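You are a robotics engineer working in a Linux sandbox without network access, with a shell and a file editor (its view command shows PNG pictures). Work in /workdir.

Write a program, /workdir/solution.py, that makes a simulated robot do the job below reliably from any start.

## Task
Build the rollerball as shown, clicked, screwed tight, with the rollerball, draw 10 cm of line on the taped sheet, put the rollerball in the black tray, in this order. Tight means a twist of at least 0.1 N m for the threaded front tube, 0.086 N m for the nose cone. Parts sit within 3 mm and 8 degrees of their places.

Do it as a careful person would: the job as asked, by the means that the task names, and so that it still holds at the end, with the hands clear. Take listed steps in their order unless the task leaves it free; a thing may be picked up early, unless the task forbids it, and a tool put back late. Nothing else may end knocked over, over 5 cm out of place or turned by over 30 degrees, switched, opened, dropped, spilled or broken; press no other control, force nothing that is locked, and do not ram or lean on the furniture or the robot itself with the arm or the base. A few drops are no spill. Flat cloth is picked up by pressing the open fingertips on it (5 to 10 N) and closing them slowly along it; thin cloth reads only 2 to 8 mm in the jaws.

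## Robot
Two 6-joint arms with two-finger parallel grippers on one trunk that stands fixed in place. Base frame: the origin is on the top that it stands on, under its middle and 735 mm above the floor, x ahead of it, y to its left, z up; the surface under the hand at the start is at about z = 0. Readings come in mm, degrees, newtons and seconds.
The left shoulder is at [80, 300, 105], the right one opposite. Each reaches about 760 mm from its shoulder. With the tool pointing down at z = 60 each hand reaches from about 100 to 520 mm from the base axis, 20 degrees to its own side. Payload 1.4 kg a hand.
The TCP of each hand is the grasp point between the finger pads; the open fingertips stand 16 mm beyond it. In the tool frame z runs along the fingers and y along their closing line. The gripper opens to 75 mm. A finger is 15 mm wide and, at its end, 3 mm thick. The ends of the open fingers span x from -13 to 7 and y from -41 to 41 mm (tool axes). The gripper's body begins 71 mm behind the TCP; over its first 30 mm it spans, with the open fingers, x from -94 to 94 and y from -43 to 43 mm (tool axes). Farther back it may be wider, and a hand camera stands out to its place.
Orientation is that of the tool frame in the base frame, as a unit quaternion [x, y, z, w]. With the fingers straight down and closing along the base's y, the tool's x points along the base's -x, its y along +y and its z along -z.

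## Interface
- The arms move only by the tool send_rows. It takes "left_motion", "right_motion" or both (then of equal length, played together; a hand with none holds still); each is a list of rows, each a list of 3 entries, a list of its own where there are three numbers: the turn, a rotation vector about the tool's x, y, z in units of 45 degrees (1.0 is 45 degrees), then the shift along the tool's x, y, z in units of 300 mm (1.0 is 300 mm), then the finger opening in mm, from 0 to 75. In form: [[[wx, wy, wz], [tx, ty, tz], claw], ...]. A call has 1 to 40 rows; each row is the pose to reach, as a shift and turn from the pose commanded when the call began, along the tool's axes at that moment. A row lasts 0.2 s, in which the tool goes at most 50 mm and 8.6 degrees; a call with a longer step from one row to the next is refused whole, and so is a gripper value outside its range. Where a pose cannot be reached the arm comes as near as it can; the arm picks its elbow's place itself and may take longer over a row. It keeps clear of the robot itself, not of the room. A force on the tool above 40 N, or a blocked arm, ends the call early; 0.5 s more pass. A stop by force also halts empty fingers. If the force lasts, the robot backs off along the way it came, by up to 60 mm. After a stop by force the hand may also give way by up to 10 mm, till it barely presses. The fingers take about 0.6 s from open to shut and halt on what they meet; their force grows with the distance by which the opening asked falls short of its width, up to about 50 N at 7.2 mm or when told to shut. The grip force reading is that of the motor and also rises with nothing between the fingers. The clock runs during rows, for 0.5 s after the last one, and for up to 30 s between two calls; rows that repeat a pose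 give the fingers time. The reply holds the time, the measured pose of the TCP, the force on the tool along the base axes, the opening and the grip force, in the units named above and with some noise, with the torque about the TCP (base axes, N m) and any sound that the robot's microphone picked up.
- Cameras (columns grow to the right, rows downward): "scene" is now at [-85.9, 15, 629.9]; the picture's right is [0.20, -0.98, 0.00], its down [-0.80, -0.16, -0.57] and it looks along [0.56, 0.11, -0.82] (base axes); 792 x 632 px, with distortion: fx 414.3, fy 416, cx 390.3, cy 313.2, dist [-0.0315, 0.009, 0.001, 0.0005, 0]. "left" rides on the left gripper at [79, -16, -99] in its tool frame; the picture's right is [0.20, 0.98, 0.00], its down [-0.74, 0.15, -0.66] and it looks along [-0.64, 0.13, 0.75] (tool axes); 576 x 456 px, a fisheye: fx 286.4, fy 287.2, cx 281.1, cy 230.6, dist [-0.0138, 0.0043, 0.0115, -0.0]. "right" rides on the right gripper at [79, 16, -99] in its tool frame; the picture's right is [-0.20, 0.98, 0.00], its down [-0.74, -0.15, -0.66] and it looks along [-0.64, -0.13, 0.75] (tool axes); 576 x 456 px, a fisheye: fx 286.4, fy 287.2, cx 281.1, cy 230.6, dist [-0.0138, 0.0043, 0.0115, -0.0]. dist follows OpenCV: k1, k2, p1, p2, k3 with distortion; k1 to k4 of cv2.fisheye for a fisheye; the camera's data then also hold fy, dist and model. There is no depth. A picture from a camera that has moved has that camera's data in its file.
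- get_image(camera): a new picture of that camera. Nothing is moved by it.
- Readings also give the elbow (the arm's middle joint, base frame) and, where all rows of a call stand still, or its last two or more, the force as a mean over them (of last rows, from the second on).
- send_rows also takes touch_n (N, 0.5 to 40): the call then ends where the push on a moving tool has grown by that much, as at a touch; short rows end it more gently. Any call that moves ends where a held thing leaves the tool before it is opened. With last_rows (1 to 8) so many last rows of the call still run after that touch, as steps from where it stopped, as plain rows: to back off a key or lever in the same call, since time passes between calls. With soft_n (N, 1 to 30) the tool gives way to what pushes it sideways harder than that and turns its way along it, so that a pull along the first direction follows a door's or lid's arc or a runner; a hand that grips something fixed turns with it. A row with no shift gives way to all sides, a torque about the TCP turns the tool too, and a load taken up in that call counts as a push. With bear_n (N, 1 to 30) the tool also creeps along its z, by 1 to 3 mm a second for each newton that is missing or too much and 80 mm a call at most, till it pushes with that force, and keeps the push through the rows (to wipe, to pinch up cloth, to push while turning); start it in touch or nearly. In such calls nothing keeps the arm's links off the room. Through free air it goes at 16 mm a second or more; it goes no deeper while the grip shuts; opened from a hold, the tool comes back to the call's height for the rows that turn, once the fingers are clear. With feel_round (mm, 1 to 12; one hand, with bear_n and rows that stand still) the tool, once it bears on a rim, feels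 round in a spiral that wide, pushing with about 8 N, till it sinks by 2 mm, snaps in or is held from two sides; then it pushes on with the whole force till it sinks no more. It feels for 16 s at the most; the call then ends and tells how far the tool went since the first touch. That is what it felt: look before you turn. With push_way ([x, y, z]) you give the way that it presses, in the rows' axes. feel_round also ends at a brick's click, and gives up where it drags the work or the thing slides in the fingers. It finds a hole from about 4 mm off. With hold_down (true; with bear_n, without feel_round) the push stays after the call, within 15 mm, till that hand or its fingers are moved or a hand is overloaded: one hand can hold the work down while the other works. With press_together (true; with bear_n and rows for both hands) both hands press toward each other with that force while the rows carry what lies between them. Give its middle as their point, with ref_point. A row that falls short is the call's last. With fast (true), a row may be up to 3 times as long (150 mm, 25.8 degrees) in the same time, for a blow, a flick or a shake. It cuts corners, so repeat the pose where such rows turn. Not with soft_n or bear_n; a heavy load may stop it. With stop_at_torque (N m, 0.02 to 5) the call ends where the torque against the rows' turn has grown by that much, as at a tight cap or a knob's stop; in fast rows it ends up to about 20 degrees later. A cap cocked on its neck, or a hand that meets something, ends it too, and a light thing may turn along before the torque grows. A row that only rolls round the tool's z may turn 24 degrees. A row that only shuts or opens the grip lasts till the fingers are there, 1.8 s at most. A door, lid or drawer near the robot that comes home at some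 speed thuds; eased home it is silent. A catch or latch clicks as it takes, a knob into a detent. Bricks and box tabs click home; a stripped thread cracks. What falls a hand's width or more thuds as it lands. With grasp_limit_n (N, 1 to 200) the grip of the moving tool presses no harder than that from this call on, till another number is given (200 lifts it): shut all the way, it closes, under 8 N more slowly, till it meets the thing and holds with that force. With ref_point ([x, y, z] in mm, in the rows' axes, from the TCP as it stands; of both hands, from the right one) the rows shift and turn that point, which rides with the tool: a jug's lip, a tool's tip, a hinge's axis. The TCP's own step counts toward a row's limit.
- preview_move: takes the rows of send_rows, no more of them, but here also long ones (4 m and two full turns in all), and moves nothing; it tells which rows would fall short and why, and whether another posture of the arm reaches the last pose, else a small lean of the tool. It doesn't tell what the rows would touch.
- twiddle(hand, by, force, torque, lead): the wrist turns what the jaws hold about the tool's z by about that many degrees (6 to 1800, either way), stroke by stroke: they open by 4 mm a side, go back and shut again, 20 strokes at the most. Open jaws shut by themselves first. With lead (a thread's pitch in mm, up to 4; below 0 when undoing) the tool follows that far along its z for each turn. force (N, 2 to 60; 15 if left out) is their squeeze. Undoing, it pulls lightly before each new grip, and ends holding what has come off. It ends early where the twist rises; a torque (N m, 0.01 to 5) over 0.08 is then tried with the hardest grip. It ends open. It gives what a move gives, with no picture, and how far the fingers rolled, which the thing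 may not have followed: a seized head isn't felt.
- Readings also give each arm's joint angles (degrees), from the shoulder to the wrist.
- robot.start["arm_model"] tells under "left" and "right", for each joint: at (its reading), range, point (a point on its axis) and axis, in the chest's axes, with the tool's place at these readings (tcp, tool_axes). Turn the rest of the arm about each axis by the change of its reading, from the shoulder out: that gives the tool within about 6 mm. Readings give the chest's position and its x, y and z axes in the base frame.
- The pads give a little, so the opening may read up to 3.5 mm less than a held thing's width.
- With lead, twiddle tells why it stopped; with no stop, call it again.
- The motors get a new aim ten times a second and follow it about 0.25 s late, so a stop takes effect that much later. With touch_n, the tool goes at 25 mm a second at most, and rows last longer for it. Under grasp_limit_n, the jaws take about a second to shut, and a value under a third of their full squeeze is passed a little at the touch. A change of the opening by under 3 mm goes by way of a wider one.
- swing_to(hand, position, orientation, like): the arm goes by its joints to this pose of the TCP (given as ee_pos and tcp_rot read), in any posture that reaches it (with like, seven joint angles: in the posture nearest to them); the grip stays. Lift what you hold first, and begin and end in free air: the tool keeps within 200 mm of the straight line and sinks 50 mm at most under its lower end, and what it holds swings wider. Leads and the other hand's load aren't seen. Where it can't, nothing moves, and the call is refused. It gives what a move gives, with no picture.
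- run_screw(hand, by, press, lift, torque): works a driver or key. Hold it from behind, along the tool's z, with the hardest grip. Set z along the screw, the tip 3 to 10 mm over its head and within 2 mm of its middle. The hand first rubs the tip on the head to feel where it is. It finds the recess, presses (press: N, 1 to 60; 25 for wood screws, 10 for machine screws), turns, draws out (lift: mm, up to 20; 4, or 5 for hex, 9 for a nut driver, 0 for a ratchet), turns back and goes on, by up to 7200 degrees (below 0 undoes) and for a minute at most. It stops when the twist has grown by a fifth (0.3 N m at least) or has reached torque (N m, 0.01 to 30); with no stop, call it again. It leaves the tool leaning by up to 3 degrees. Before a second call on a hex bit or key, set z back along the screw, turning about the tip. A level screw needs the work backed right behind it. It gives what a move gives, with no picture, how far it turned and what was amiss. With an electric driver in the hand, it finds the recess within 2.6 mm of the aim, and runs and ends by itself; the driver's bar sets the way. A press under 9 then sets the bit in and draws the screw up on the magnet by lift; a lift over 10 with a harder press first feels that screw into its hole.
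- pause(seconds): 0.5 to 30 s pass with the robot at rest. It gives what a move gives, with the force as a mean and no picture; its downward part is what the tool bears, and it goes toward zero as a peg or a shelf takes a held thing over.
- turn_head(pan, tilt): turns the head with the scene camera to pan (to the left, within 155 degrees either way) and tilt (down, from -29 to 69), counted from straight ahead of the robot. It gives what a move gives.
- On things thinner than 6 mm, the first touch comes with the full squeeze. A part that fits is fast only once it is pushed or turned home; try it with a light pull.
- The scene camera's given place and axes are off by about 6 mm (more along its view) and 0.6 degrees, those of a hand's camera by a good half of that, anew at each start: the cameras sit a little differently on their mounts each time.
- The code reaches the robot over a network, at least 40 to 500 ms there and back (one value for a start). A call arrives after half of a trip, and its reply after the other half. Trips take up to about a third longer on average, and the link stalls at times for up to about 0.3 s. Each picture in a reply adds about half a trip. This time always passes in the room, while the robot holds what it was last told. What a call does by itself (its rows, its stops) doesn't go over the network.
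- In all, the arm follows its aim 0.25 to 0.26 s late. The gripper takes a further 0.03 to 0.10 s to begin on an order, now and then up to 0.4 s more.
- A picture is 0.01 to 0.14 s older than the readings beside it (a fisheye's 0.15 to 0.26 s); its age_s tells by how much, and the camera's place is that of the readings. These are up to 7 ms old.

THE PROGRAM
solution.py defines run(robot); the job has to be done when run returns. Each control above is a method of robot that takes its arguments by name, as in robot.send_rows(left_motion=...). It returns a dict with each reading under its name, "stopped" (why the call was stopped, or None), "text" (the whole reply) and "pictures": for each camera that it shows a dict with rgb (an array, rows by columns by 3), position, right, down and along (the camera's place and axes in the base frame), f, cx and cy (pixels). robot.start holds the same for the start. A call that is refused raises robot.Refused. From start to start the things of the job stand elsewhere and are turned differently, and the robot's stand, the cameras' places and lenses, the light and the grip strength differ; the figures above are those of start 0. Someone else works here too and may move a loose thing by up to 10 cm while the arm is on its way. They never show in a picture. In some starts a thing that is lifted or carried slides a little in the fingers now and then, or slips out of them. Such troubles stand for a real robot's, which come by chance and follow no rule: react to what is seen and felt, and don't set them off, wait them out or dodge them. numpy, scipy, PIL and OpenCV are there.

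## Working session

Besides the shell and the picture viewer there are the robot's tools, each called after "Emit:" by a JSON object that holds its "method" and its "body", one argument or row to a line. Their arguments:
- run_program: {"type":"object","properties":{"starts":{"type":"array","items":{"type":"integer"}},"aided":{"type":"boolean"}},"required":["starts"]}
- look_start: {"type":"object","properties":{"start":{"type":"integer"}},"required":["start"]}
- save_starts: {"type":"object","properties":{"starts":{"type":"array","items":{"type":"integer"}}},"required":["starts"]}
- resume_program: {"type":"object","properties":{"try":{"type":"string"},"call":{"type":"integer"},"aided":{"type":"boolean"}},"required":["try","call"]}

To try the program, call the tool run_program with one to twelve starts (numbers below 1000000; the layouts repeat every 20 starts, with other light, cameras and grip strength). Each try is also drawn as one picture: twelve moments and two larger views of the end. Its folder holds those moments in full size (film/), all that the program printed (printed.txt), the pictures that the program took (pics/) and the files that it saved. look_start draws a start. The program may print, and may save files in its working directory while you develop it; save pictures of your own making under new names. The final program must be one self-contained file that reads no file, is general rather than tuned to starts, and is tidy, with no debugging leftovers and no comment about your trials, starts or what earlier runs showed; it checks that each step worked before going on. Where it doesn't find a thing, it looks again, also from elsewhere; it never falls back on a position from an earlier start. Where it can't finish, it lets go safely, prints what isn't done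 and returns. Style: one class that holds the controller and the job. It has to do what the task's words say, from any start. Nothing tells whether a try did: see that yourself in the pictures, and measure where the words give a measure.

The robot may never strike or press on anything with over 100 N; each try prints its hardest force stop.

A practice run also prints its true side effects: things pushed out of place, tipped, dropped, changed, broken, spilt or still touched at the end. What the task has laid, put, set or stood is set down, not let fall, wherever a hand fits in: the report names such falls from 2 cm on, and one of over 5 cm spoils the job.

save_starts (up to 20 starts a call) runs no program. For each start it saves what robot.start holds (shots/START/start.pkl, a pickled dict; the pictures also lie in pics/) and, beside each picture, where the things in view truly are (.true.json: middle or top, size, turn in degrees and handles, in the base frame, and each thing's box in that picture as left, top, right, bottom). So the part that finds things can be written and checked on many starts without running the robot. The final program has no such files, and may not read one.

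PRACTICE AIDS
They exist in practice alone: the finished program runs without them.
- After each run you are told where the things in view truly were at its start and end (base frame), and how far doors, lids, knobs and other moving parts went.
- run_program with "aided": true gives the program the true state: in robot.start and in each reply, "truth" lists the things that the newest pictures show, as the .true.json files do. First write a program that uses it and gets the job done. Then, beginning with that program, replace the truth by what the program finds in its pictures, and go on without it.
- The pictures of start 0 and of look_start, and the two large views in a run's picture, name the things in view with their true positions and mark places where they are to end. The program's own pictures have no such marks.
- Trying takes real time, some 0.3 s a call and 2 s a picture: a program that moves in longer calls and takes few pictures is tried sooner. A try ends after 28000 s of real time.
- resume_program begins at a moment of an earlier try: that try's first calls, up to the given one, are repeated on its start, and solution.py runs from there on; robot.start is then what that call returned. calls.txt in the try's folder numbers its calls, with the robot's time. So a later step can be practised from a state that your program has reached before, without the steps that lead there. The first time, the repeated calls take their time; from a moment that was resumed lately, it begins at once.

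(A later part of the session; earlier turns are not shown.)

```bash
cd /workdir/dev; cat src/40_job.py
```

```text
# ---------------------------------------------------------------- the job

class Job:
    def __init__(self, robot):
        self.robot = robot
        self.arm = arm_of(robot.start)
        self.sounds = ''
        self.note(robot.start)
        self.opening = 75.0
        self.mount = inverse(self.read) @ camera_of(robot.start['pictures']['left'])
        self.values = {'offsets': np.zeros(6), 'sag': np.zeros(3), 'mount': np.zeros(6)}
        self.slack = np.zeros(6)
        self.bodies = {}
        self.built = []
        self.load = None  # the thing that the hand carries
        self.free_lanes = [0, -25, 25, -45, 45]  # how far beside the sheet's middle lines may be drawn
        self.headroom = HEADROOM
        self.table = 0.0
        self.checked = []  # the spots where the thing of this step has been looked for
        self.first_looks = iter([(250, 130), (220, 280), (220, 0), (330, 200), (160, 200), (300, 40)] * 2)
        self.caution = 0  # the extra room that the arm keeps after a trouble

    # ------------------------------------------------------------ moving

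    def note(self, reply):
        self.reply = reply
        self.read = pose(reply['left_ee_pos'], Rotation.from_quat(reply['left_tcp_rot']).as_matrix())
        self.joints = np.array(reply['left_joint angles'])[JOINTS]
        self.gap = reply['left_finger_gap']
        self.sounds += reply.get('heard') or ''

    def error(self, joints):
        return reading_error(self.arm, joints, self.values['offsets'] + self.slack, self.values['sag'])

    def tool(self):
        """The tool's true pose, as far as it is known."""
        return self.error(self.joints) @ self.read

    def azimuth(self, point):
        return heading(point[:2] - self.arm.points[0, :2])

    def posture(self, goal):
        """The joint angles for a pose of the tool, or None if it is out of reach."""
        azimuth = self.azimuth(goal[:3, 3])
        roll = wrapped(heading(goal[:3, 1]) - 90 - azimuth)
        joints = np.array([-azimuth, 10, 100, 60, 90, np.clip(roll, -110, 110)])
        for _ in range(2):
            joints, short = joints_for(self.arm, inverse(self.error(joints)) @ goal, joints, margin=1.5)
        return joints if short < 0.5 else None

    def leaning(self, goal, pivot=TIPS):
        """A pose, tilted outwards about a point of the tool as far as the arm needs to reach it."""
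        point = carry(goal, pivot)
        for extra in range(0, 60, 2):
            result = turned(goal, turn(*turn(z=self.azimuth(point)) @ [0, -extra, 0]), point)
            if self.posture(result) is not None:
                return result
        return goal

    def to_bounds(self, points):
        """How far points are from the side wall and the leaflet."""
        holder = self.frame('holder')
        ahead, left = ((points - holder[:3, 3]) @ holder[:3, :2] * np.sign(holder[0, 0])).T
        return np.minimum(WALL - left, LEAFLET + 0.3 * points[..., 2] - ahead)

    def room(self, goal, spared=()):
        """How much room the arm has at a pose: to itself, the table, the bounds and all things not spared."""
        joints = self.posture(goal)
        if joints is None:
            return -np.inf
        tool, _, (foot, shoulder, elbow, _, wrist, _) = forward(self.arm, joints)
        camera = carry(tool, self.mount[:3, 3])
        to_itself = min(length(np.linspace(shoulder, elbow, 30) - camera).min() - 74,
                        length(foot + 40 * UP - camera) - 84, length((carry(tool, WRIST) - foot)[:2]) - 112)
        balls = hand_balls(self.opening)
        points = np.vstack([carry(goal, balls[:, :3]), carry(self.error(joints), [wrist, elbow])])
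        gaps = [points[:, 2] - self.table, self.to_bounds(points)]
        gaps += [body.solid.distance(carry(inverse(self.local(name)), points))
                 for name, body in self.bodies.items() if not body.held and name not in ('sheet', *spared)]
        radii = np.r_[balls[:, 3], 44, 76]
        return min(to_itself - self.caution, (np.min(gaps, 0) - radii - self.caution * (radii > 10)).min())

    def choose(self, options, plan, spared=()):
        """The first option whose poses, plan(option), leave the arm room; or else the least tight."""
        best, most = None, -8 - self.caution
        for option in options:
            room = np.inf
            for goal in plan(option):
                room = min(room, self.room(goal, spared)) if room > most else room
            if room > 0:
                return option
            if room > most:
                best, most = option, room
        if best is None:
            raise RuntimeError('the arm has no room for a step')
        return best

    def command(self, steps, **options):
        """Send poses, given as seen from the tool, as rows."""
        rows = [[(angles(step) / 45).tolist(), (step[:3, 3] / 300).tolist(), self.opening] for step in steps]
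        try:
            self.note(self.robot.send_rows(left_motion=rows, **options))
        except self.robot.Refused as refusal:
            raise RuntimeError(f'a move was refused ({refusal})') from refusal
        if self.load and self.gap < 1.5:
            thing, self.load = self.load, None
            self.expect(thing, self.frame(thing.name))
            raise RuntimeError(f'the {thing.name} slipped from the fingers')

    def send(self, poses, **options):
        """Lead the tool through true poses and let it come to rest. Tells if an option stopped it."""
        steps, joints, start = [np.eye(4)], self.joints, self.read
        for goal in poses:
            joints = joints_for(self.arm, inverse(self.error(joints)) @ goal, joints)[0]
            steps += glide(steps[-1], inverse(self.error(joints) @ start) @ goal, 48, 8.4)
        self.command(steps[1:] + steps[-1:], **options)
        stopped = self.reply['stopped']
        if stopped and not options:
            ahead = [inverse(self.read) @ start @ step for step in steps]
            reached = np.argmin([length(step[:3, 3]) + 3 * length(angles(step)) for step in ahead])
            self.command(glide(np.eye(4), ahead[max(reached - 2, 0)], 30, 7))
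            raise RuntimeError(f'a move was {stopped}')
        return bool(stopped)

    def move(self, goal, stride=30, **options):
        """Go straight to a pose."""
        return self.send(glide(self.tool(), goal, stride, 7), **options)

    def settle(self, goal, tolerance=0.7):
        """Go straight to a pose, and make up for what the soft joints fall short."""
        for _ in range(5):
            off = carry(goal, TIPS) - carry(self.tool(), TIPS)
            if max(length(off[:2]), abs(off[2]) / 1.5, length(angles(goal @ inverse(self.tool()))) / 2) < tolerance:
                return
            self.move(goal)
            if length(self.reply['left_contact_force']) > 7:
                break
        if length(carry(goal, TIPS) - carry(self.tool(), TIPS)) > 6 + tolerance:
            raise RuntimeError('the hand did not get to its place')

    def travel(self, goal):
        """Go to a pose through free air, turning the joints evenly."""
        end = self.posture(goal)
        if end is None:
            raise RuntimeError('a place is out of reach')
        count = int(np.abs(end - self.joints).sum() / 4) + 2
        path = [self.error(joints) @ forward(self.arm, joints)[0]
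                for joints in np.linspace(self.joints, end, count)]
        poses, last = [], self.tool()
        for here, ahead in zip(path, path[1:]):
            if length(ahead[:3, 3] - last[:3, 3]) > 38 or length(angles(ahead @ inverse(last))) > 7.5:
                poses.append(last := here)
        poses.append(goal)
        for first in range(0, len(poses), 22):
            self.send(poses[first:first + 22])

    def lifted(self, goal):
        """A pose, raised until the whole hand passes over everything on the table."""
        balls = hand_balls(self.gap)
        lowest = (carry(goal, balls[:, :3])[:, 2] - balls[:, 3]).min()
        return self.leaning(shifted(goal, max(0, self.headroom - lowest) * UP))

    def rise(self):
        goal = self.lifted(self.tool())
        if goal[2, 3] > self.tool()[2, 3] + 6:
            self.move(goal)

    def fly(self, goal):
        """Go to a pose over everything on the table, and come down to it from above."""
        self.rise()
        self.travel(self.lifted(goal))
        self.settle(self.leaning(goal), 3)

    def lower(self, goal, pivot=TIPS, touch=6, stage=12):
        """Feel down to a pose in stages, until it is reached or something is in the way."""
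        lowest, stalls = np.inf, 0
        height = (carry(self.tool(), pivot) - carry(goal, pivot))[2]
        while stalls < 2 and height > 0.7:
            step = self.leaning(shifted(goal, max(0, height - stage) * UP), pivot)
            stopped = self.move(step, touch_n=touch + 3 * stalls)
            height = (carry(self.tool(), pivot) - carry(goal, pivot))[2]
            stalls = stalls + (1 if stopped else 0.5) if height > lowest - 0.5 else int(stopped)
            lowest = min(lowest, height)

    def set_fingers(self, opening, force=200):
        self.opening, self.load = float(opening), None
        for _ in range(2):
            self.command([np.eye(4)] * 3, grasp_limit_n=force)
            if not self.reply['stopped']:
                break

    # ------------------------------------------------------------ seeing

    def look(self):
        picture = self.robot.get_image(camera='left')['pictures']['left']
        shot = Record(name=object(), lens=picture, image=picture['rgb'].astype(np.float32), maps=None,
                      read=self.read, joints=self.joints, gap=self.gap)
        self.values[shot.name] = self.slack
        self.place('fingers', fingers(shot.gap), np.eye(4), 0, held=True)
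        return shot

    def place(self, name, solid, anchor, spread, held=False, margin=0.8):
        """Say where a thing is thought to be, and how sure that is along and about its own axes."""
        self.values[name] = np.zeros(6)
        self.bodies[name] = Record(solid=solid, anchor=anchor, spread=np.maximum(spread, np.full(6, 0.01)),
                                   held=held, margin=margin)

    def local(self, name, values=None):
        """A thing's pose in the base's frame, or in the tool's if it is held."""
        return self.bodies[name].anchor @ nudge((values or self.values)[name])

    def frame(self, name):
        return self.tool() @ self.local(name) if self.bodies[name].held else self.local(name)

    def eye(self, values):
        """The camera's pose in the tool's frame."""
        return self.mount @ nudge(values['mount'])

    def camera(self, shot, values):
        error = reading_error(self.arm, shot.joints, values['offsets'] + values[shot.name], values['sag'])
        return error @ shot.read @ self.eye(values)

    def pixels(self, shot, points):
        return to_pixels(shot.lens, carry(inverse(self.camera(shot, self.values)), points))

    def frames(self, shot, names, values):
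        """The poses of things in a shot's camera."""
        hand, world = inverse(self.eye(values)), inverse(self.camera(shot, values))
        return {name: (hand if self.bodies[name].held else world) @ self.local(name, values) for name in names}

    def outline(self, shot, name, edges=None):
        self.bodies['fingers'].solid = fingers(shot.gap)
        frames = self.frames(shot, self.bodies, self.values)
        blockers = [(body.solid, frames[other], body.margin) for other, body in self.bodies.items()
                    if other not in (name, 'sheet', 'tray')]
        return outline(shot, self.bodies[name].solid, frames[name], blockers, edges)

    def fit(self, shots, names, radius=0, calibrate=False, steady=False):
        """Fit things to shots, from up to radius pixels off. Tells which share of each one's edges fits."""
        priors = {} if steady else {shot.name: (np.zeros(6), JOINT_SLACK) for shot in shots}
        priors.update({name: (np.zeros(6), self.bodies[name].spread) for name in names if name != 'fingers'})
        if calibrate:
            priors.update(CALIBRATION)
        for reach in (7, 4, 2, 1.5) if calibrate and radius else (3, 2, 1.5):
            views = []
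            for shot in shots:
                lines = {name: self.outline(shot, name) for name in names}
                found = {name: trace(shot.image, line, reach, match(shot, line, radius)[0] if radius else (0, 0))
                         for name, line in lines.items()}
                views.append(Record(lens=shot.lens, found=found, names=[shot.name, *names, *CALIBRATION],
                                    frames=lambda values, shot=shot: self.frames(shot, names, values)))
            adjust(self.values, priors, views, reach / 3)
            radius = 0
        self.slack = self.values[shots[-1].name]
        frames = views[-1].frames(self.values)
        return {name: (np.abs(misfit(shot.lens, found[name], frames[name])) < 0.7).sum()
                / max(len(lines[name].points), 15) for name in names}

    def best_of(self, shot, name, frames, radius):
        """Move a thing to that one of several poses whose outline fits a shot best. Tells how well."""
        body, scores = self.bodies[name], []
        self.values[name] = np.zeros(6)
        for body.anchor in frames:
            line = self.outline(shot, name)
            scores.append(match(shot, line, radius)[1] * (len(line.points) > 25))
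        body.anchor = frames[np.argmax(scores)]
        return max(scores)

    def from_above(self, shot, height, step, covers=()):
        """A level grid at a height over the table, its tones in a shot and where the shot shows it."""
        camera = self.camera(shot, self.values)
        xs, ys = np.arange(60, 600, step), np.arange(-380, 380, step) + camera[1, 3]
        grid = np.stack(np.broadcast_arrays(xs[:, None], ys, self.table + height), -1)
        pixels = self.pixels(shot, grid)
        shown = in_picture(shot, pixels) & (sample(self.free_view(shot, covers), pixels / 4) > 0.99)
        colours = sample(shot.image, pixels)
        self.table_colour = np.median(colours[shown & (length(grid[..., :2] - camera[:2, 3]) < 300)], 0)
        return grid, tones(colours, self.table_colour), shown

    def free_view(self, shot, covers):
        """Where a shot, at a quarter of its size, is free of the hand, its load and other covers."""
        rows, columns = shot.image.shape[:2]
        rays = to_rays(shot.lens, np.moveaxis(np.mgrid[:rows:4, :columns:4][::-1], 0, -1))
        free = rays[..., 2] > 0.4
        for name, frame in self.frames(shot, self.bodies, self.values).items():
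            if self.bodies[name].held or name in covers:
                free[free] = ~hidden(1000 * rays[free], self.bodies[name].solid, frame, 1.5)
        return free.astype(np.float32)

    def spot_rectangle(self, shot, size, colour, reach):
        """The pose of a flat thing of a size and a colour, within reach of the arm's foot, or None."""
        grid, tone, shown = self.from_above(shot, size[2], 3.0)
        allowed = length(grid[..., :2] - self.arm.points[0, :2]) < reach
        score, cell, yaw = best_rectangle(colour(tone), shown, allowed, size, 3.0)
        return pose((*grid[0, 0, :2] + 3 * cell, self.table), turn(z=yaw)) if score > 0.1 else None

    def register(self, shot, landmarks=('sheet', 'holder')):
        """Correct the arm's pose in a shot by landmarks, if they show well in it."""
        slack = self.slack
        names = [name for name in landmarks if len(self.outline(shot, name).points) > 40]
        if names and min(self.fit([shot], names, radius=16).values()) < 0.4:
            self.slack = self.values[shot.name] = slack

    def lookouts(self, places):
        """Shots from high over one place after another, where the arm has room."""
        known = 'holder' in self.bodies
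        for x, y in places:
            goal = self.leaning(pose((x, y, 196), pointing(min(self.azimuth((x, y)), 20), 8)))
            if known and self.room(goal, self.bodies) < -self.caution:
                continue
            self.rise()
            self.travel(goal)
            shot = self.look()
            if known:
                self.register(shot)
            yield shot

    def spot_sheet(self, shot):
        """Look for the white sheet. Tells if it was found."""
        frame = self.spot_rectangle(shot, SHEET_SIZE, lambda tone: np.clip(tone.light, -0.1, 0.6), 450)
        if frame is None:
            return False
        self.place('sheet', SHEET, frame, (30, 30, 1.5, 0, 0, 10))
        return self.fit([shot], ['sheet', 'fingers'], radius=22, calibrate=True)['sheet'] > 0.5

    def spot_holder(self, shot):
        """Look for the green barrel in its holder. Tells if it was found."""
        grid, tone, shown = self.from_above(shot, 65, 1.5)
        _, _, stats, middles = cv2.connectedComponentsWithStats(((tone.green > 0.22) & shown).astype(np.uint8))
        frames = [pose((*grid[0, 0, :2] + 1.5 * middles[k, ::-1], self.frame('sheet')[2, 3]), turn(z=yaw))
                  for k in np.argsort(-stats[:, 4])[1:5] if stats[k, 4] > 80 for yaw in range(0, 180, 10)]
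        if frames:
            self.place('holder', HOLDER, frames[0], (30, 30, 1.5, 0, 0, 10), margin=0.3)
            self.best_of(shot, 'holder', frames, 14)
            if self.fit([shot], ['holder'], radius=14)['holder'] > 0.4:
                return True
            del self.bodies['holder']
        return False

    def stand_pen(self):
        """The pen as built so far stands in its holder, where it can lean a little."""
        lean = self.values[PEN.name] if self.built else np.zeros(6)
        solid = joined((BARREL, (0, 0, 0)), *((part.solid, part.seat * UP) for part in self.built))
        self.place(PEN.name, solid, self.frame('holder') @ pose(BARREL_FOOT * UP), (0.4, 0.4, 0.2, 0.4, 0.4, 4))
        self.values[PEN.name] = lean

    def fix(self, name):
        """From now on a thing is taken to stay where it was found."""
        body = self.bodies[name]
        self.place(name, body.solid, self.frame(name), 0, margin=body.margin)

    def calibrate(self):
        """Find the sheet and the barrel, and learn the arm's errors by looking at them from all round."""
        self.values.update(offsets=np.zeros(6), sag=np.zeros(3), mount=np.zeros(6))
        self.bodies, self.slack = {}, np.zeros(6)
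        first = next((shot for shot in self.lookouts(self.first_looks) if self.spot_sheet(shot)), None)
        if first is None:
            raise RuntimeError('the taped sheet was not found')
        around = self.frame('sheet')[:2, 3] + np.array([(-20, 100), (-60, 160), (40, 160), (-60, 0), (0, -80)])
        if not self.spot_holder(first) and not any(self.spot_holder(shot) for shot in self.lookouts(around)):
            raise RuntimeError('the barrel was not found')
        shots, names = [first], ['sheet', 'holder', 'fingers']
        for name, back, height, yaw, tilt, opening in CALIBRATION_VIEWS:
            point = self.frame(name)[:3, 3]
            yaw += self.azimuth(point)
            self.opening = float(opening)
            views = [self.leaning(pose(point + turn(z=yaw) @ [-back * k, 0, height], pointing(yaw, tilt * k)))
                     for k in (1, 0.8, 0.6, 0.4, 0)]
            self.travel(self.choose(views, lambda view: [view], self.bodies))
            self.slack = np.zeros(6)
            self.stand_pen()
            shot = self.look()
            if self.fit([shot], names, radius=22, calibrate=True)[name] > 0.4:
                shots.append(shot)
            self.fit(shots, names, calibrate=True)
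        if len(shots) < len(CALIBRATION_VIEWS) - 1:
            raise RuntimeError('the pictures of the sheet and the barrel do not agree')
        self.fix('sheet')
        self.fix('holder')
        self.stand_pen()
        self.table = self.frame('holder')[2, 3]
```

```bash
cd /workdir/dev; sed -n 1,240p src/42_parts.py
```

```text
    # ------------------------------------------------------------ finding the loose things

    def set_board(self, frame):
        """Say where the board is. What is on it goes along."""
        riders = [name for name, body in self.bodies.items()
                  if not body.held and self.on_board(self.frame(name)[:3, 3])]
        change = frame @ inverse(self.bodies['board'].anchor)
        for name in riders:
            self.bodies[name].anchor = change @ self.bodies[name].anchor
        self.place('board', BOARD, frame, 0)

    def on_board(self, points):
        return (np.abs(carry(inverse(self.bodies['board'].anchor), points)[..., :2]) < np.array(BOARD_SIZE[:2]) / 2).all(-1)

    def ground(self, point):
        """The height of what a thing at this point rests on."""
        return self.bodies['board'].anchor[2, 3] + BOARD_SIZE[2] if self.on_board(point) else self.table

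    def set_out(self, board):
        """Take the parts that are still to be fitted to stand at their places on the board."""
        self.place('board', BOARD, board, 0)
        self.place('pegs', PEGS, board, 0, margin=0)
        for part in PARTS[len(self.built):]:
            self.expect(part, board @ pose(part.place))

    def expect(self, thing, frame, doubt=2):
        """Say where a thing is thought to stand or lie."""
        spread = (doubt, doubt, 0.1, 0.3, 0.3, 0) if stands(frame) else (0.3, 10, 10, 12, 1, 20 * (thing is PEN))
        self.place(thing.name, thing.solid, frame, spread)

    def lying(self, thing, point, yaw):
        """The pose of a thing that lies with its grip over a point and its top towards yaw."""
        frame = pose(rotation=turn(z=yaw) @ turn(y=thing.rest)) @ pose(-thing.grip * UP)
        return shifted(frame, (point[0], point[1], self.ground(point) - carry(frame, thing.side)[:, 2].min()))

    def sight_board(self, shot, radius):
        """Measure where the board is, from up to radius pixels off. Tells if it shows there."""
        before, slack = self.frame('board'), self.slack
        self.place('board', BOARD, before, (6, 6, 2, 0.4, 0.4, 2))
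        if self.fit([shot], ['board'], radius=radius)['board'] > 0.4:
            self.set_board(self.frame('board'))
            return True
        self.set_board(before)
        self.slack = slack
        return False

    def find_board(self):
        """Find the board, and by the parts on it which way round it lies."""
        around = np.array([(30, 170), (100, 170), (-40, 170), (60, 60), (-60, 60)])
        for shot in self.lookouts(self.frame('holder')[:2, 3] + around):
            frame = self.spot_rectangle(shot, BOARD_SIZE, lambda tone: np.clip(tone.warm, 0, 0.5), 480)
            if frame is None:
                continue
            self.set_out(frame)
            if not self.sight_board(shot, 14):
                continue
            shot = next(self.lookouts([self.frame('board')[:2, 3]]), shot)
            if not self.sight_board(shot, 20):
                continue
            ways, scores = [self.frame('board') @ pose(rotation=turn(z=yaw)) for yaw in (0, 180)], []
            names = ['pegs'] + [part.name for part in PARTS[len(self.built):]]
            for way in ways:
                self.set_out(way)
                scores.append(sum(match(shot, self.outline(shot, name), 3)[1] for name in names))
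            self.set_out(ways[np.argmax(scores)])
            return
        raise RuntimeError('the board with the parts was not found')

    def sight(self, thing, radius):
        """Measure from close by where a thing is, from up to radius pixels off."""
        shot, frame = self.look(), self.frame(thing.name)
        if thing is PEN and stands(frame):
            shares = self.fit([shot], ['holder', PEN.name], radius=8)
        elif self.on_board(frame[:3, 3]):
            if not self.sight_board(shot, max(radius, 10)):
                self.find_board()
                raise RuntimeError('the board is not where it was')
            self.expect(thing, self.frame(thing.name))
            shares = self.fit([shot], ['board', thing.name], radius=6 if stands(frame) else radius)
        else:
            self.expect(thing, frame)
            shares = self.fit([shot], [thing.name], radius=radius)
        if shares[thing.name] < (0.18 if self.caution else 0.28):
            self.expect(thing, frame)
            raise RuntimeError(f'the {thing.name} is not where it was expected')

    def likeness(self, shot, thing, frame):
        """How well a thing at a pose agrees with a shot in its edges and colour: above 0 is better than chance."""
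        self.expect(thing, frame)
        line, skin = self.outline(shot, thing.name), self.outline(shot, thing.name, thing.skin)
        if min(len(line.points), len(skin.points)) < 6:
            return 0.0
        shift, score = match(shot, line, 6)
        colour = np.median(sample(shot.image, skin.pixels + shift), 0)
        strange = strangeness(tones(colour, self.table_colour), thing)
        shown = min(len(line.points) / (1.5 * thing.height + 4 * thing.radius), 1)
        self.dbg = np.array([score, clutter(shot, line.pixels + shift), strange, shown])
        return shown * (score + thing.faint - 0.1 - clutter(shot, line.pixels + shift) - 0.15 * np.clip(strange - 1, 0, 3))

    def hints(self, shot, thing):
        """The cells of each patch on the board or on the table that might be a thing."""
        for ground in (BOARD_SIZE[2], 0):
            covers = set(self.bodies) - {thing.name, 'sheet', 'board' if ground else None}
            grid, tone, shown = self.from_above(shot, ground + min(thing.radius, 6), 1.5, covers)
            shown &= self.on_board(grid) == bool(ground)
            if shown.any():
                yield from (grid[patch] for patch in patches(tone, shown, thing))

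    def readings(self, shot, thing, cells):
        """For each way in which a patch of cells may be a thing, the poses to try."""
        point, axis = cells.mean(0), np.linalg.eigh(np.cov(cells.T))[1][:, -1]
        centre, extent = thing.skin[:, 2].mean(), np.ptp(cells @ axis)
        size = 2 * np.hypot(centre, thing.radius)

        def lying(yaws, middle):
            return [self.lying(thing, point + turn(z=yaw)[:, 0] * (thing.grip - middle), yaw) for yaw in yaws]

        if not 0.3 * size < extent < 1.6 * size + 20:
            return []
        if thing is REFILL:
            plugs = [(way, self.pixels(shot, point - way * (extent + PLUG) / 2)) for way in (axis, -axis)]
            return [lying(heading(way) + np.array([0, -2, 2]), PLUG + extent / 2) for way, plug in plugs
                    if sample(shot.image, plug[None]).mean() < 0.6 * self.table_colour.mean()]
        if thing is PEN:
            return [lying(heading(axis) + np.array([0, -3, 3, 180, 177, 183]), centre)]
        return [lying(range(0, 360, 20), centre), [pose((*point[:2], self.ground(point)))]]

    def guesses(self, shot, thing, around, reach):
        """The poses, within reach of a point, in which a shot may show a thing standing or lying."""
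        eye, found = self.camera(shot, self.values)[:3, 3], []
        for cells in self.hints(shot, thing):
            radius = int(4000 / length(cells.mean(0) - eye))
            for frames in self.readings(shot, thing, cells) if length((cells.mean(0) - around)[:2]) < reach else ():
                self.expect(thing, frames[0])
                self.best_of(shot, thing.name, frames, radius)
                self.expect(thing, self.frame(thing.name), doubt=10)
                self.fit([shot], [thing.name], radius=radius, steady=True)
                found.append(self.frame(thing.name))
        return [frame for frame in found if self.has_room(thing, frame)]

    def has_room(self, thing, frame):
        """Tells if a thing at a pose would be clear of the other things."""
        axis = carry(frame, np.outer(np.linspace(0, thing.height, 9), UP))
        gaps = [body.solid.distance(carry(inverse(self.frame(name)), axis)) for name, body in self.bodies.items()
                if name not in (thing.name, 'sheet', 'board', 'pegs')]
        return np.median(np.min([self.to_bounds(axis) + 10, *gaps], 0)) > 5

    def inspect(self, thing, spot, frames=()):
        """Look at a spot from two sides. Tells if a thing is there, in one of the poses given or in any."""
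        shots, self.opening = [], 75.0
        for side in (-1, 1):
            views = (self.leaning(pose(spot + (0, aside, height), pointing(self.azimuth(spot) + side * yaw, 0)))
                     for aside in (0, -35, -70) for height in (60, 100, 140, 190) for yaw in (35, 20, 50, 5))
            view = next((view for view in views if self.room(view, [thing.name] * (not frames)) > -self.caution), None)
            if view is None:
                return False
            self.fly(view)
            shots.append(self.look())
            self.register(shots[-1], ['board'] if self.on_board(spot) else ['sheet', 'holder'])
            self.from_above(shots[-1], 0, 3)
        frames = frames or [frame for shot in shots for frame in self.guesses(shot, thing, spot, 20 + thing.height / 4)]
        scores = [np.mean([self.likeness(shot, thing, frame) for shot in shots]) for frame in frames]
        for k in np.argsort(scores)[::-1][:3]: print('  inspect', thing.name[-5:], frames[k][:3, 3].round(), 'S' if stands(frames[k]) else round(bearing(frames[k])), round(scores[k], 2), [(self.likeness(shot, thing, frames[k]), self.dbg)[1] for shot in shots])
        if max(scores, default=0) < 0.07:
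            return False
        self.expect(thing, frames[np.argmax(scores)])
        self.fit(shots, [thing.name], radius=6)
        return True

    def perches(self, thing):
        """Where a thing may have dropped into: the pen in its holder, a part on the pen or on its peg."""
        if thing is PEN:
            return [[self.frame('holder') @ pose(BARREL_FOOT * UP)]]
        heights = [thing.seat + thing.turns] + [thing.mouth] * int(thing.mouth < self.pen_top())
        return [self.frame(PEN.name) @ pose(height * UP) for height in heights], [self.frame('board') @ pose(thing.place)]

    def search(self, thing):
        """Look all over the table for a thing, and check the likeliest spots from close by."""
        last, holder, centre = self.frame(thing.name), self.frame('holder')[:3, 3], thing.skin[:, 2].mean() * UP
        for frames in self.perches(thing):
            self.expect(thing, frames[0])
            if length(last[:2, 3] - frames[0][:2, 3]) < 30 and self.inspect(thing, carry(frames[0], thing.height * UP), frames):
                return
        if 'tray' not in self.bodies:
            self.find_tray()
        places = holder[:2] + np.array([(x, y) for x in (-50, 30, 110) for y in (-130, -30, 70, 170)])
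        places = places[length(places - self.arm.points[0, :2]) > 190]
        places = places[np.argsort(length(places - last[:2, 3]))]
        sightings = []
        for first in range(0, len(places), 4):
            for shot in self.lookouts(places[first:first + 4]):
                sightings.append([(carry(frame, centre), self.likeness(shot, thing, frame) + 0.1 - thing.faint)
                                  for frame in self.guesses(shot, thing, self.arm.points[0], 500)])
            for _ in range(2):
                spots = [spot for seen in sightings for spot, _ in seen]
                votes = [sum(max([0] + [weight for other, weight in seen if length(other - spot) < 12]) for seen in sightings)
                         * 200 / (200 + length(spot[:2] - last[:2, 3]))
                         * 0.3 ** sum(length(spot - other) < 20 for other in self.checked) for spot in spots]
                print('  votes', [(spots[k].round(), round(votes[k], 2)) for k in np.argsort(votes)[::-1][:12:3]])
                if max(votes, default=0) < 0.1:
                    break
                self.checked.append(spots[np.argmax(votes)])
                if self.inspect(thing, self.checked[-1]):
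                    return
        self.expect(thing, last)
        raise RuntimeError(f'the {thing.name} was not found')

    # ------------------------------------------------------------ picking up and laying down

    def holds(self, thing):
        return self.opening == 0 and 1.4 * thing.radius - 1 < self.gap < 2 * thing.radius + 1.5

    def pitch(self, thing):
        """By how much the tool is tilted to the thing it holds: 0 is from its top, 90 from its side."""
        axis = self.local(thing.name)[:3, 2]
        return np.degrees(np.arctan2(-axis[0], -axis[2]))

    def grasp(self, thing, way, frame=None):
        """The tool's pose that grips a thing at a yaw to its bearing and a tilt, just off the ground."""
        frame = self.frame(thing.name) if frame is None else frame
        from_above = stands(frame) and thing is not PEN
        point = carry(frame, (thing.grip if from_above else max(thing.grip, 7)) * UP)
        goal = pose(point, pointing(bearing(frame) + way[0], way[1])) @ pose(-TIPS if from_above else -PADS)
        lowest = carry(goal, [(6.5, 0, 15), (-4.4, 0, 16)])[:, 2].min()
        return shifted(goal, max(0, self.ground(point) + (2.5 if thing is PEN else 1.3) - lowest) * UP)

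    def lying_ways(self, thing):
        """The grips on a lying thing that serve: to draw with the pen, to hold a part upright."""
        return [(0, 30)] if thing is PEN else [(0, -35), (0, -30), (0, -24)]

    def ways(self, thing):
        """The ways to grip a thing where it is, the best first."""
        frame = self.frame(thing.name)
        azimuth = self.azimuth(frame[:3, 3])
        if not stands(frame):
            return self.lying_ways(thing) + [(yaw, tilt) for tilt in (0, 15, -15, 30) for yaw in (0, 180)]
        if thing is PEN:
            return sorted(((yaw, 55) for yaw in range(0, 360, 60)),
                          key=lambda way: abs(wrapped(bearing(frame) + way[0] - azimuth - 25)))
```

```bash
cd /workdir/dev; sed -n 241,460p src/42_parts.py; cat src/44_pen.py src/49_run.py
```

```text
        tilts = {0, 5, thing.tilt} | ({22, 30, 40, 50} if thing.grip > 10 else set())
        ways = sorted(((yaw, tilt) for yaw in range(-70, 71, 10) for tilt in tilts),
                      key=lambda way: abs(way[0]) + 4 * abs(way[1] - thing.tilt) * (1 + (way[1] < thing.tilt)))
        return [(min(azimuth, 0) + yaw - bearing(frame), tilt) for yaw, tilt in ways]

    def pick(self, thing):
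        """Come down over a thing, measuring its place on the way, grip it and lift it."""
        standing = stands(self.frame(thing.name))

        def hover(way):
            if standing:
                return shifted(self.grasp(thing, way), (thing.height - thing.grip + 15) * UP)
            return shifted(self.grasp(thing, (way[0], 0)), 60 * UP)

        self.rise()
        self.opening = 2 * thing.radius + (16 if standing and thing is not PEN else 22)
        way = self.choose(self.ways(thing), lambda way: [self.grasp(thing, way)], [thing.name])
        self.fly(hover(way))
        self.sight(thing, 25)
        if not standing:
            self.travel(shifted(self.grasp(thing, way), 30 * UP))
        self.move(shifted(self.grasp(thing, way), 4 * UP))
        self.sight(thing, 6)
        self.settle(shifted(self.grasp(thing, way), 4 * UP))
        self.lower(self.grasp(thing, way), touch=4)
        if self.reply['left_contact_force'][2] > 6:
            self.move(shifted(self.tool(), self.reply['left_contact_force'][2] / 6 * UP))
        self.set_fingers(0)
        if not self.holds(thing):
            raise RuntimeError(f'the fingers missed the {thing.name}')
        self.take(thing)
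        self.move(shifted(self.tool(), (40 if thing is PEN else 25) * UP), stride=10)

    def take(self, thing):
        """The fingers have shut on a thing, which centres it between them."""
        held = inverse(self.tool()) @ self.frame(thing.name)
        pitch = np.degrees(np.arctan2(-held[0, 2], -held[2, 2]))
        grip = carry(held, thing.grip * UP) * [1, 0, 1]
        self.place(thing.name, thing.solid, pose(grip, turn(y=180 + pitch)) @ pose(-thing.grip * UP),
                   (2, 0.02, 1.5, 0.3, 2, 0), held=True)
        self.load = thing

    def follow_slide(self, shot):
        """Find how far the pen has slid along itself and swung in the fingers."""
        edges, held = self.outline(shot, PEN.name).edges, self.local(PEN.name)
        frames = [turned(held, turn(y=swing), PADS) @ pose(slide * UP)
                  for swing in range(-30, 31, 2) for slide in range(-30, 31, 2)]
        eye = inverse(self.eye(self.values))
        now, *scores = (match(shot, project(shot, edges, eye @ frame), 3)[1] for frame in [held, *frames])
        best = frames[np.argmax(scores)] if max(scores) > now + 0.06 else held
        self.place(PEN.name, PEN.solid, best, (1.5, 0.5, 1.5, 1, 1, 0), held=True)

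    def watch(self, thing, others=()):
        """Measure how a held thing sits in the fingers, and where other things are."""
        shot = self.look()
        if thing is PEN:
            self.follow_slide(shot)
        shares = self.fit([shot], [*others, thing.name], radius=6)
        print('  held', thing.name[-5:], round(shares[thing.name], 2), round(match(shot, self.outline(shot, thing.name), 1)[1], 2), self.local(thing.name)[:3, 3].round(1), round(self.pitch(thing), 1), self.gap)
        return shot

    def carrying(self, thing, along, point, yaw, lean=0):
        """The tool's pose that brings a spot on a held thing's axis to a point, leaning towards yaw."""
        return pose(point, turn(z=yaw) @ turn(y=lean)) @ pose(-along * UP) @ inverse(self.local(thing.name))

    def lay(self, thing):
        """Lay a held thing on the sheet, turned so that it can be gripped in a way that serves."""
        self.watch(thing)
        point = self.frame('sheet')[:3, 3] + (10, 15, 0)
        flipped = self.pitch(thing) < 0

        def laying(yaw, above):
            spot = carry(self.lying(thing, point, yaw), thing.grip * UP) + above * UP
            return self.carrying(thing, thing.grip, spot, yaw + 180 * flipped, -thing.rest if flipped else thing.rest)

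        yaw = self.choose(
            self.azimuth(point) + np.array([-90, -80, -100, -70, 90, 80, 100, 70]),
            lambda yaw: (laying(yaw, 1), laying(yaw, 50),
                         self.grasp(thing, self.lying_ways(thing)[0], self.lying(thing, point, yaw))))
        self.fly(laying(yaw, 50))
        self.lower(laying(yaw, -4), touch=4, stage=30)
        left = self.frame(thing.name)
        self.set_fingers(2 * thing.radius + 11)
        self.expect(thing, self.lying(thing, carry(left, thing.grip * UP), heading(left[:3, 2])))
        self.move(shifted(self.tool(), 25 * UP))

    def fetch(self, thing, least, most):
        """Get a thing into the hand at a pitch within limits; if need be, lay it down and grip it anew."""
        for _ in range(3):
            if not self.load:
                self.pick(thing)
            if thing is PEN:
                self.headroom = 75
            if least < self.pitch(thing) < most:
                return
            self.lay(thing)
        raise RuntimeError(f'the {thing.name} could not be gripped in a way that serves')

    # ------------------------------------------------------------ building

    def pen_top(self):
        return max([BARREL_LENGTH] + [part.seat + part.height for part in self.built])

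    def on_pen(self, part):
        """Where a part's lower end is in the pen's frame."""
        return carry(inverse(self.frame(PEN.name)), self.frame(part.name)[:3, 3])

    def over_pen(self, part, height, yaw, off=(0, 0)):
        """The tool's pose that holds a part upright with its lower end on the pen's axis, or a little off it."""
        on_pen = min(height, self.pen_top())
        point = carry(self.frame(PEN.name), on_pen * UP) + turn(z=yaw) @ (*off, height - on_pen)
        return self.carrying(part, 0, point, yaw)

    def foot(self, part):
        return self.local(part.name)[:3, 3]

    def aim(self, part, height, yaw, off):
        """Bring a held part's lower end over the pen, until the camera shows it there."""
        for _ in range(5):
            self.watch(part, ['sheet', 'holder', PEN.name])
            goal = self.over_pen(part, height, yaw, off)
            wrong = self.frame(part.name)[:3, 3] - carry(goal, self.foot(part))
            if length(wrong[:2]) < 0.8 and abs(wrong[2]) < 3:
                return
            self.settle(self.leaning(goal, self.foot(part)))

    def put_on(self, part):
        """Lower a held part into its place on the pen and let go of it."""
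        top = self.pen_top()
        yaw = self.choose(
            self.azimuth(self.frame(PEN.name)[:3, 3]) + np.array([0, 20, -20, 40, -40, 60, -60, 80, -80]),
            lambda yaw: (self.over_pen(part, part.stop, yaw), self.leaning(self.over_pen(part, top + 16, yaw))), [PEN.name])
        self.rise()
        self.travel(self.leaning(self.over_pen(part, top + 16, yaw), self.foot(part)))
        for tries, off in enumerate(((0, 0), (0, 0), (1.8, 0), (-1.8, 0), (0, 1.2), (0, -1.2), (3.5, 0), (-3.5, 0))):
            self.aim(part, top + 4 + tries, yaw, off)
            if part.mouth < top:
                self.lower(self.over_pen(part, part.mouth + 5, yaw, off), self.foot(part), stage=30)
                if self.on_pen(part)[2] < top - 3:
                    self.aim(part, part.mouth + 3, yaw, off)
            self.sounds = ''
            self.lower(self.over_pen(part, part.stop - 2, yaw, off), self.foot(part))
            if part is REFILL and 'snap' not in self.sounds and self.on_pen(part)[2] < part.mouth - 10:
                self.lower(self.over_pen(part, part.stop - 8, yaw), self.foot(part), touch=14)
            self.watch(part, ['sheet', 'holder', PEN.name])
            print(' ', part.name[-5:], (self.on_pen(part) - part.stop * UP).round(1), self.values[part.name].round(1), self.gap)
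            if 'snap' in self.sounds if part is REFILL else self.on_pen(part)[2] < part.stop + 2.5:
                self.set_fingers(2 * part.radius + 14)
                self.place(part.name, part.solid, self.frame(PEN.name) @ pose((part.seat + part.turns) * UP), 0)
                return
            self.move(self.leaning(shifted(self.tool(), (top + 6 + tries - self.on_pen(part)[2]) * UP), self.foot(part)))
        raise RuntimeError(f'the {part.name} did not go on')

    def twist(self, angle, lead=0.0, **options):
        """Turn the hand clockwise about the upright through the fingertips. Tells if it was stopped."""
        tool = self.tool()
        tips = carry(tool, TIPS[2] * UP)
        return self.send([shifted(turned(tool, turn(z=-done), tips), -lead * done / 360 * UP)
                          for done in np.linspace(0, angle, int(angle / 8) + 2)[1:]], **options)

    def upright_over(self, part, height, yaw):
        """The tool's pose, along the pen's axis, that grips a part whose lower end is at a height."""
        point = carry(self.frame('holder'), (BARREL_FOOT + height + part.grip) * UP)
        return self.leaning(pose(point, pointing(yaw, 0)) @ pose(-TIPS[2] * UP))

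    def regrip(self, part, height, force):
        """Let go of a part on the pen, turn the wrist back and take hold of it again."""
        self.set_fingers(2 * part.radius + 14)
        back = (self.joints[5] - 100) * 1.1
        self.command([pose(rotation=turn(z=angle)) for angle in np.linspace(0, back, int(abs(back) / 23) + 2)[1:]])
        self.settle(self.upright_over(part, height, heading(self.tool()[:3, 1]) - 90), 1)
        self.set_fingers(0, force)
        if not self.holds(part):
            raise RuntimeError(f'the fingers missed the {part.name} on the pen')

    def screw(self, part):
        """Run a part down its thread with a light grip, then twist it tight with a hard one."""
        goal = self.upright_over(part, part.stop, self.azimuth(self.frame('holder')[:3, 3]))
        if length(angles(goal @ inverse(self.tool()))) > 25:
            self.fly(goal)
        self.move(goal)
        done, stopped = 0, False
        while not (stopped and done > 360 * (part.turns - 1.5)):
            if done > 360 * (part.turns + 3):
                raise RuntimeError(f'the thread of the {part.name} did not take')
            self.regrip(part, part.seat + max(part.turns - done / 360, 0), 25)
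            before = heading(self.tool()[:3, 1])
            stopped = self.twist(225, lead=1, stop_at_torque=0.1)
            done += max((before - heading(self.tool()[:3, 1]) + 20) % 360 - 20, 90)
        self.regrip(part, part.seat, 200)
        twists = [0]
        while np.mean(twists[-2:]) < TIGHT:
            if len(twists) > 30:
                raise RuntimeError(f'the {part.name} did not get tight')
            self.twist(6)
            twists.append(self.reply['left_moment'][2])
        print('  tight', round(done), twists)
        self.set_fingers(2 * part.radius + 14)

    def fit_part(self, part):
        """Put a part on the pen, unless it has fallen into its place, and screw it tight if it has a thread."""
        if self.load or part is REFILL or length(self.on_pen(part) - (part.seat + part.turns) * UP) > 6:
            self.fetch(part, -10, 85)
            self.put_on(part)
        if part.turns:
            self.screw(part)
        del self.bodies[part.name]
        self.built.append(part)
        self.stand_pen()

    # ------------------------------------------------------------ using the pen

    def stroke(self, side):
        """Draw a line along the sheet, so far beside its middle. Tells where it begins and ends."""
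        sheet = self.frame('sheet')
        along = sheet[:3, 0] * np.sign(sheet[0, 0])
        start, end = (sheet[:3, 3] + way * STROKE / 2 * along + side * np.cross(UP, along) for way in (-1, 1))

        def writing(option):
            return [self.carrying(PEN, PEN_LENGTH, point, self.azimuth(sheet[:3, 3]) - option[1], option[0])
                    for point in (start + 35 * UP, start, end)]

        self.rise()
        for _ in range(2):
            self.watch(PEN)
            hover, first, _ = writing(self.choose([(lean, yaw) for lean in (172, 165, 158) for yaw in (105, 112, 98)], writing))
            self.travel(hover)
        self.lower(shifted(first, -15 * UP), touch=3, stage=25)
        tool = self.tool()
        print('  touch', carry(self.frame(PEN.name), PEN_LENGTH * UP) - start, self.reply['left_contact_force'])
        self.send([shifted(tool, (end - start) * k) for k in np.linspace(-0.12, 1, 29).clip(0)],
                  bear_n=3, push_way=(self.read[:3, :3].T @ -UP).tolist())
        print('  drawn', carry(self.frame(PEN.name), PEN_LENGTH * UP) - end, self.reply['left_contact_force'])
        self.move(shifted(self.tool(), 30 * UP))
        return start, end

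    def inked(self, start, end):
        """How much of a line shows between two points of the sheet, seen from one side or both."""
        along = unit(end - start)
        across = np.cross(UP, along)
        grid = (start + end) / 2 + np.arange(-80, 80, 0.5)[:, None, None] * along + np.arange(-13, 13, 0.25)[:, None] * across
        ink = np.zeros(80, bool)
        for side in (70, -70):
            self.travel(self.leaning(pose(start + 80 * along + side * across + 115 * UP, pointing(heading(along), 0))))
            shot = self.look()
            self.fit([shot], ['sheet'], radius=8)
            strip = sample(shot.image, self.pixels(shot, grid)).mean(2).reshape(80, 4, -1).mean(1)
            valley = np.minimum(strip[:, :-20], strip[:, 20:]) - strip[:, 10:-10]
            print('  valley', valley.max(1).astype(int)[::2])
            ink |= valley.max(1) > 0.1 * np.median(strip)
            if 2 * ink.sum() >= 106:
                break
        print('line', 2 * ink.sum())
        return 2 * ink.sum()

    def draw(self):
        self.fetch(PEN, 105, 138)
        if self.inked(*self.stroke(self.free_lanes.pop(0))) < 106:
            raise RuntimeError('the line is too short')

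    def find_tray(self):
        """Find the black tray. Gives the shot that shows it."""
        around = np.array([(120, 0), (120, -110), (110, 80), (50, -60), (50, 80)])
        for shot in self.lookouts(self.frame('holder')[:2, 3] + around):
            frame = self.spot_rectangle(shot, TRAY_SIZE, lambda tone: np.clip(-tone.light, 0, 0.8), 560)
            if frame is not None and self.align_tray(shot, frame, 4):
                return shot
        raise RuntimeError('the black tray was not found')

    def align_tray(self, shot, frame, doubt):
        """Fit the tray's long sides to a shot, up to so far beside a pose. Tells if they are there."""
        self.place('tray', TRAY, frame, (2, 2, 0.3, 0.1, 0.1, 1))
        frames = [frame @ pose((0, y, 0), turn(z=yaw)) for y in range(-doubt, doubt + 1, 2) for yaw in (-3, 0, 3)]
        score = self.best_of(shot, 'tray', frames, 3)
        self.fit([shot], ['tray'], radius=3, steady=True)
        print('  tray', self.frame('tray')[:3, 3], heading(self.frame('tray')[:3, 0]), score)
        return score > 0.45

    def in_tray(self):
        """Tells if the pen is thought to lie with both its ends in the tray."""
        ends = carry(inverse(self.frame('tray')) @ self.frame(PEN.name), np.outer((0, PEN_LENGTH), UP))
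        print('  ends', ends.ravel())
        return (np.abs(ends) < (TRAY_SIZE[0] / 2, TRAY_SIZE[1] / 2 - 2, 20)).all()

    def put_away(self):
        """Lay the pen along the middle of the tray, and see from above that it lies there."""
        def laying(yaw, height):
            tray = self.frame('tray')
            return self.carrying(PEN, PEN_LENGTH / 2, tray[:3, 3] + height * UP, heading(tray[:3, 0]) + yaw, 90)

        self.find_tray()
        if not self.load and self.in_tray():
            return
        self.fetch(PEN, 80, 138)
        yaws = (0, 180) if self.frame('tray')[1, 0] < 0 else (180, 0)
        yaw = self.choose(yaws, lambda yaw: (laying(yaw, 14), laying(yaw, 45)))
        self.fly(laying(yaw, 45))
        if not self.align_tray(self.watch(PEN), self.frame('tray'), 16):
            raise RuntimeError('the tray is not where it was')
        self.settle(laying(yaw, 32))
        self.lower(laying(yaw, 9), touch=4, stage=25)
        left = self.frame(PEN.name)
        print('  in tray', carry(left, PEN.height / 2 * UP))
        self.set_fingers(28)
        self.expect(PEN, self.lying(PEN, carry(left, PEN.grip * UP), heading(left[:3, 2])))
        self.rise()
        self.opening = 75.0
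        share = self.fit([self.find_tray()], [PEN.name], radius=14, steady=True)[PEN.name]
        print('  pen share', share)
        if share < 0.28 or not self.in_tray():
            raise RuntimeError('the pen does not show in the tray')

    # ------------------------------------------------------------ the whole job

    def recover(self, thing):
        """After a trouble, get the hand clear and find the thing again, unless it is still held."""
        if self.load:
            self.rise()
            return
        self.headroom = HEADROOM
        self.set_fingers(max(self.gap, 2 * thing.radius + 14))
        self.search(thing)

    def attempt(self, step, thing):
        """Do a step with a thing, and after a trouble try it again. Tells if it got done."""
        self.checked = []
        for tries in range(TRIES):
            self.caution = min(4 * tries, 12)
            try:
                if tries and thing:
                    self.recover(thing)
                step()
                return True
            except (RuntimeError, ValueError) as trouble:
                print(f'Trouble: {trouble}.')
        return False

    def set_down(self):
        """Lower what the hand holds until it touches the sheet, and let go of it."""
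        if self.load:
            spot = self.frame('sheet')[:3, 3]
            goal = pose(spot, pointing(self.azimuth(spot), 0))
            self.fly(shifted(goal, 110 * UP))
            self.lower(shifted(goal, 15 * UP), touch=4, stage=30)
            self.set_fingers(40)

    def withdraw(self):
        """Open the hand and lift it clear."""
        self.set_fingers(max(self.gap, 30))
        self.headroom = HEADROOM
        self.rise()

    def run(self):
        steps = [('finding the sheet and the barrel', self.calibrate, None), ('finding the parts', self.find_board, None),
                 *((f'fitting the {part.name}', partial(self.fit_part, part), part) for part in PARTS),
                 ('drawing the line', self.draw, PEN), ('putting the rollerball in the tray', self.put_away, PEN)]
        while steps and self.attempt(*steps[0][1:]):
            steps.pop(0)
        self.attempt(self.set_down, None)
        self.attempt(self.withdraw, None)
        print('Not done: ' + ', '.join(step[0] for step in steps) + '.' if steps else 'The job is done.')


def run(robot):
    Job(robot).run()
```

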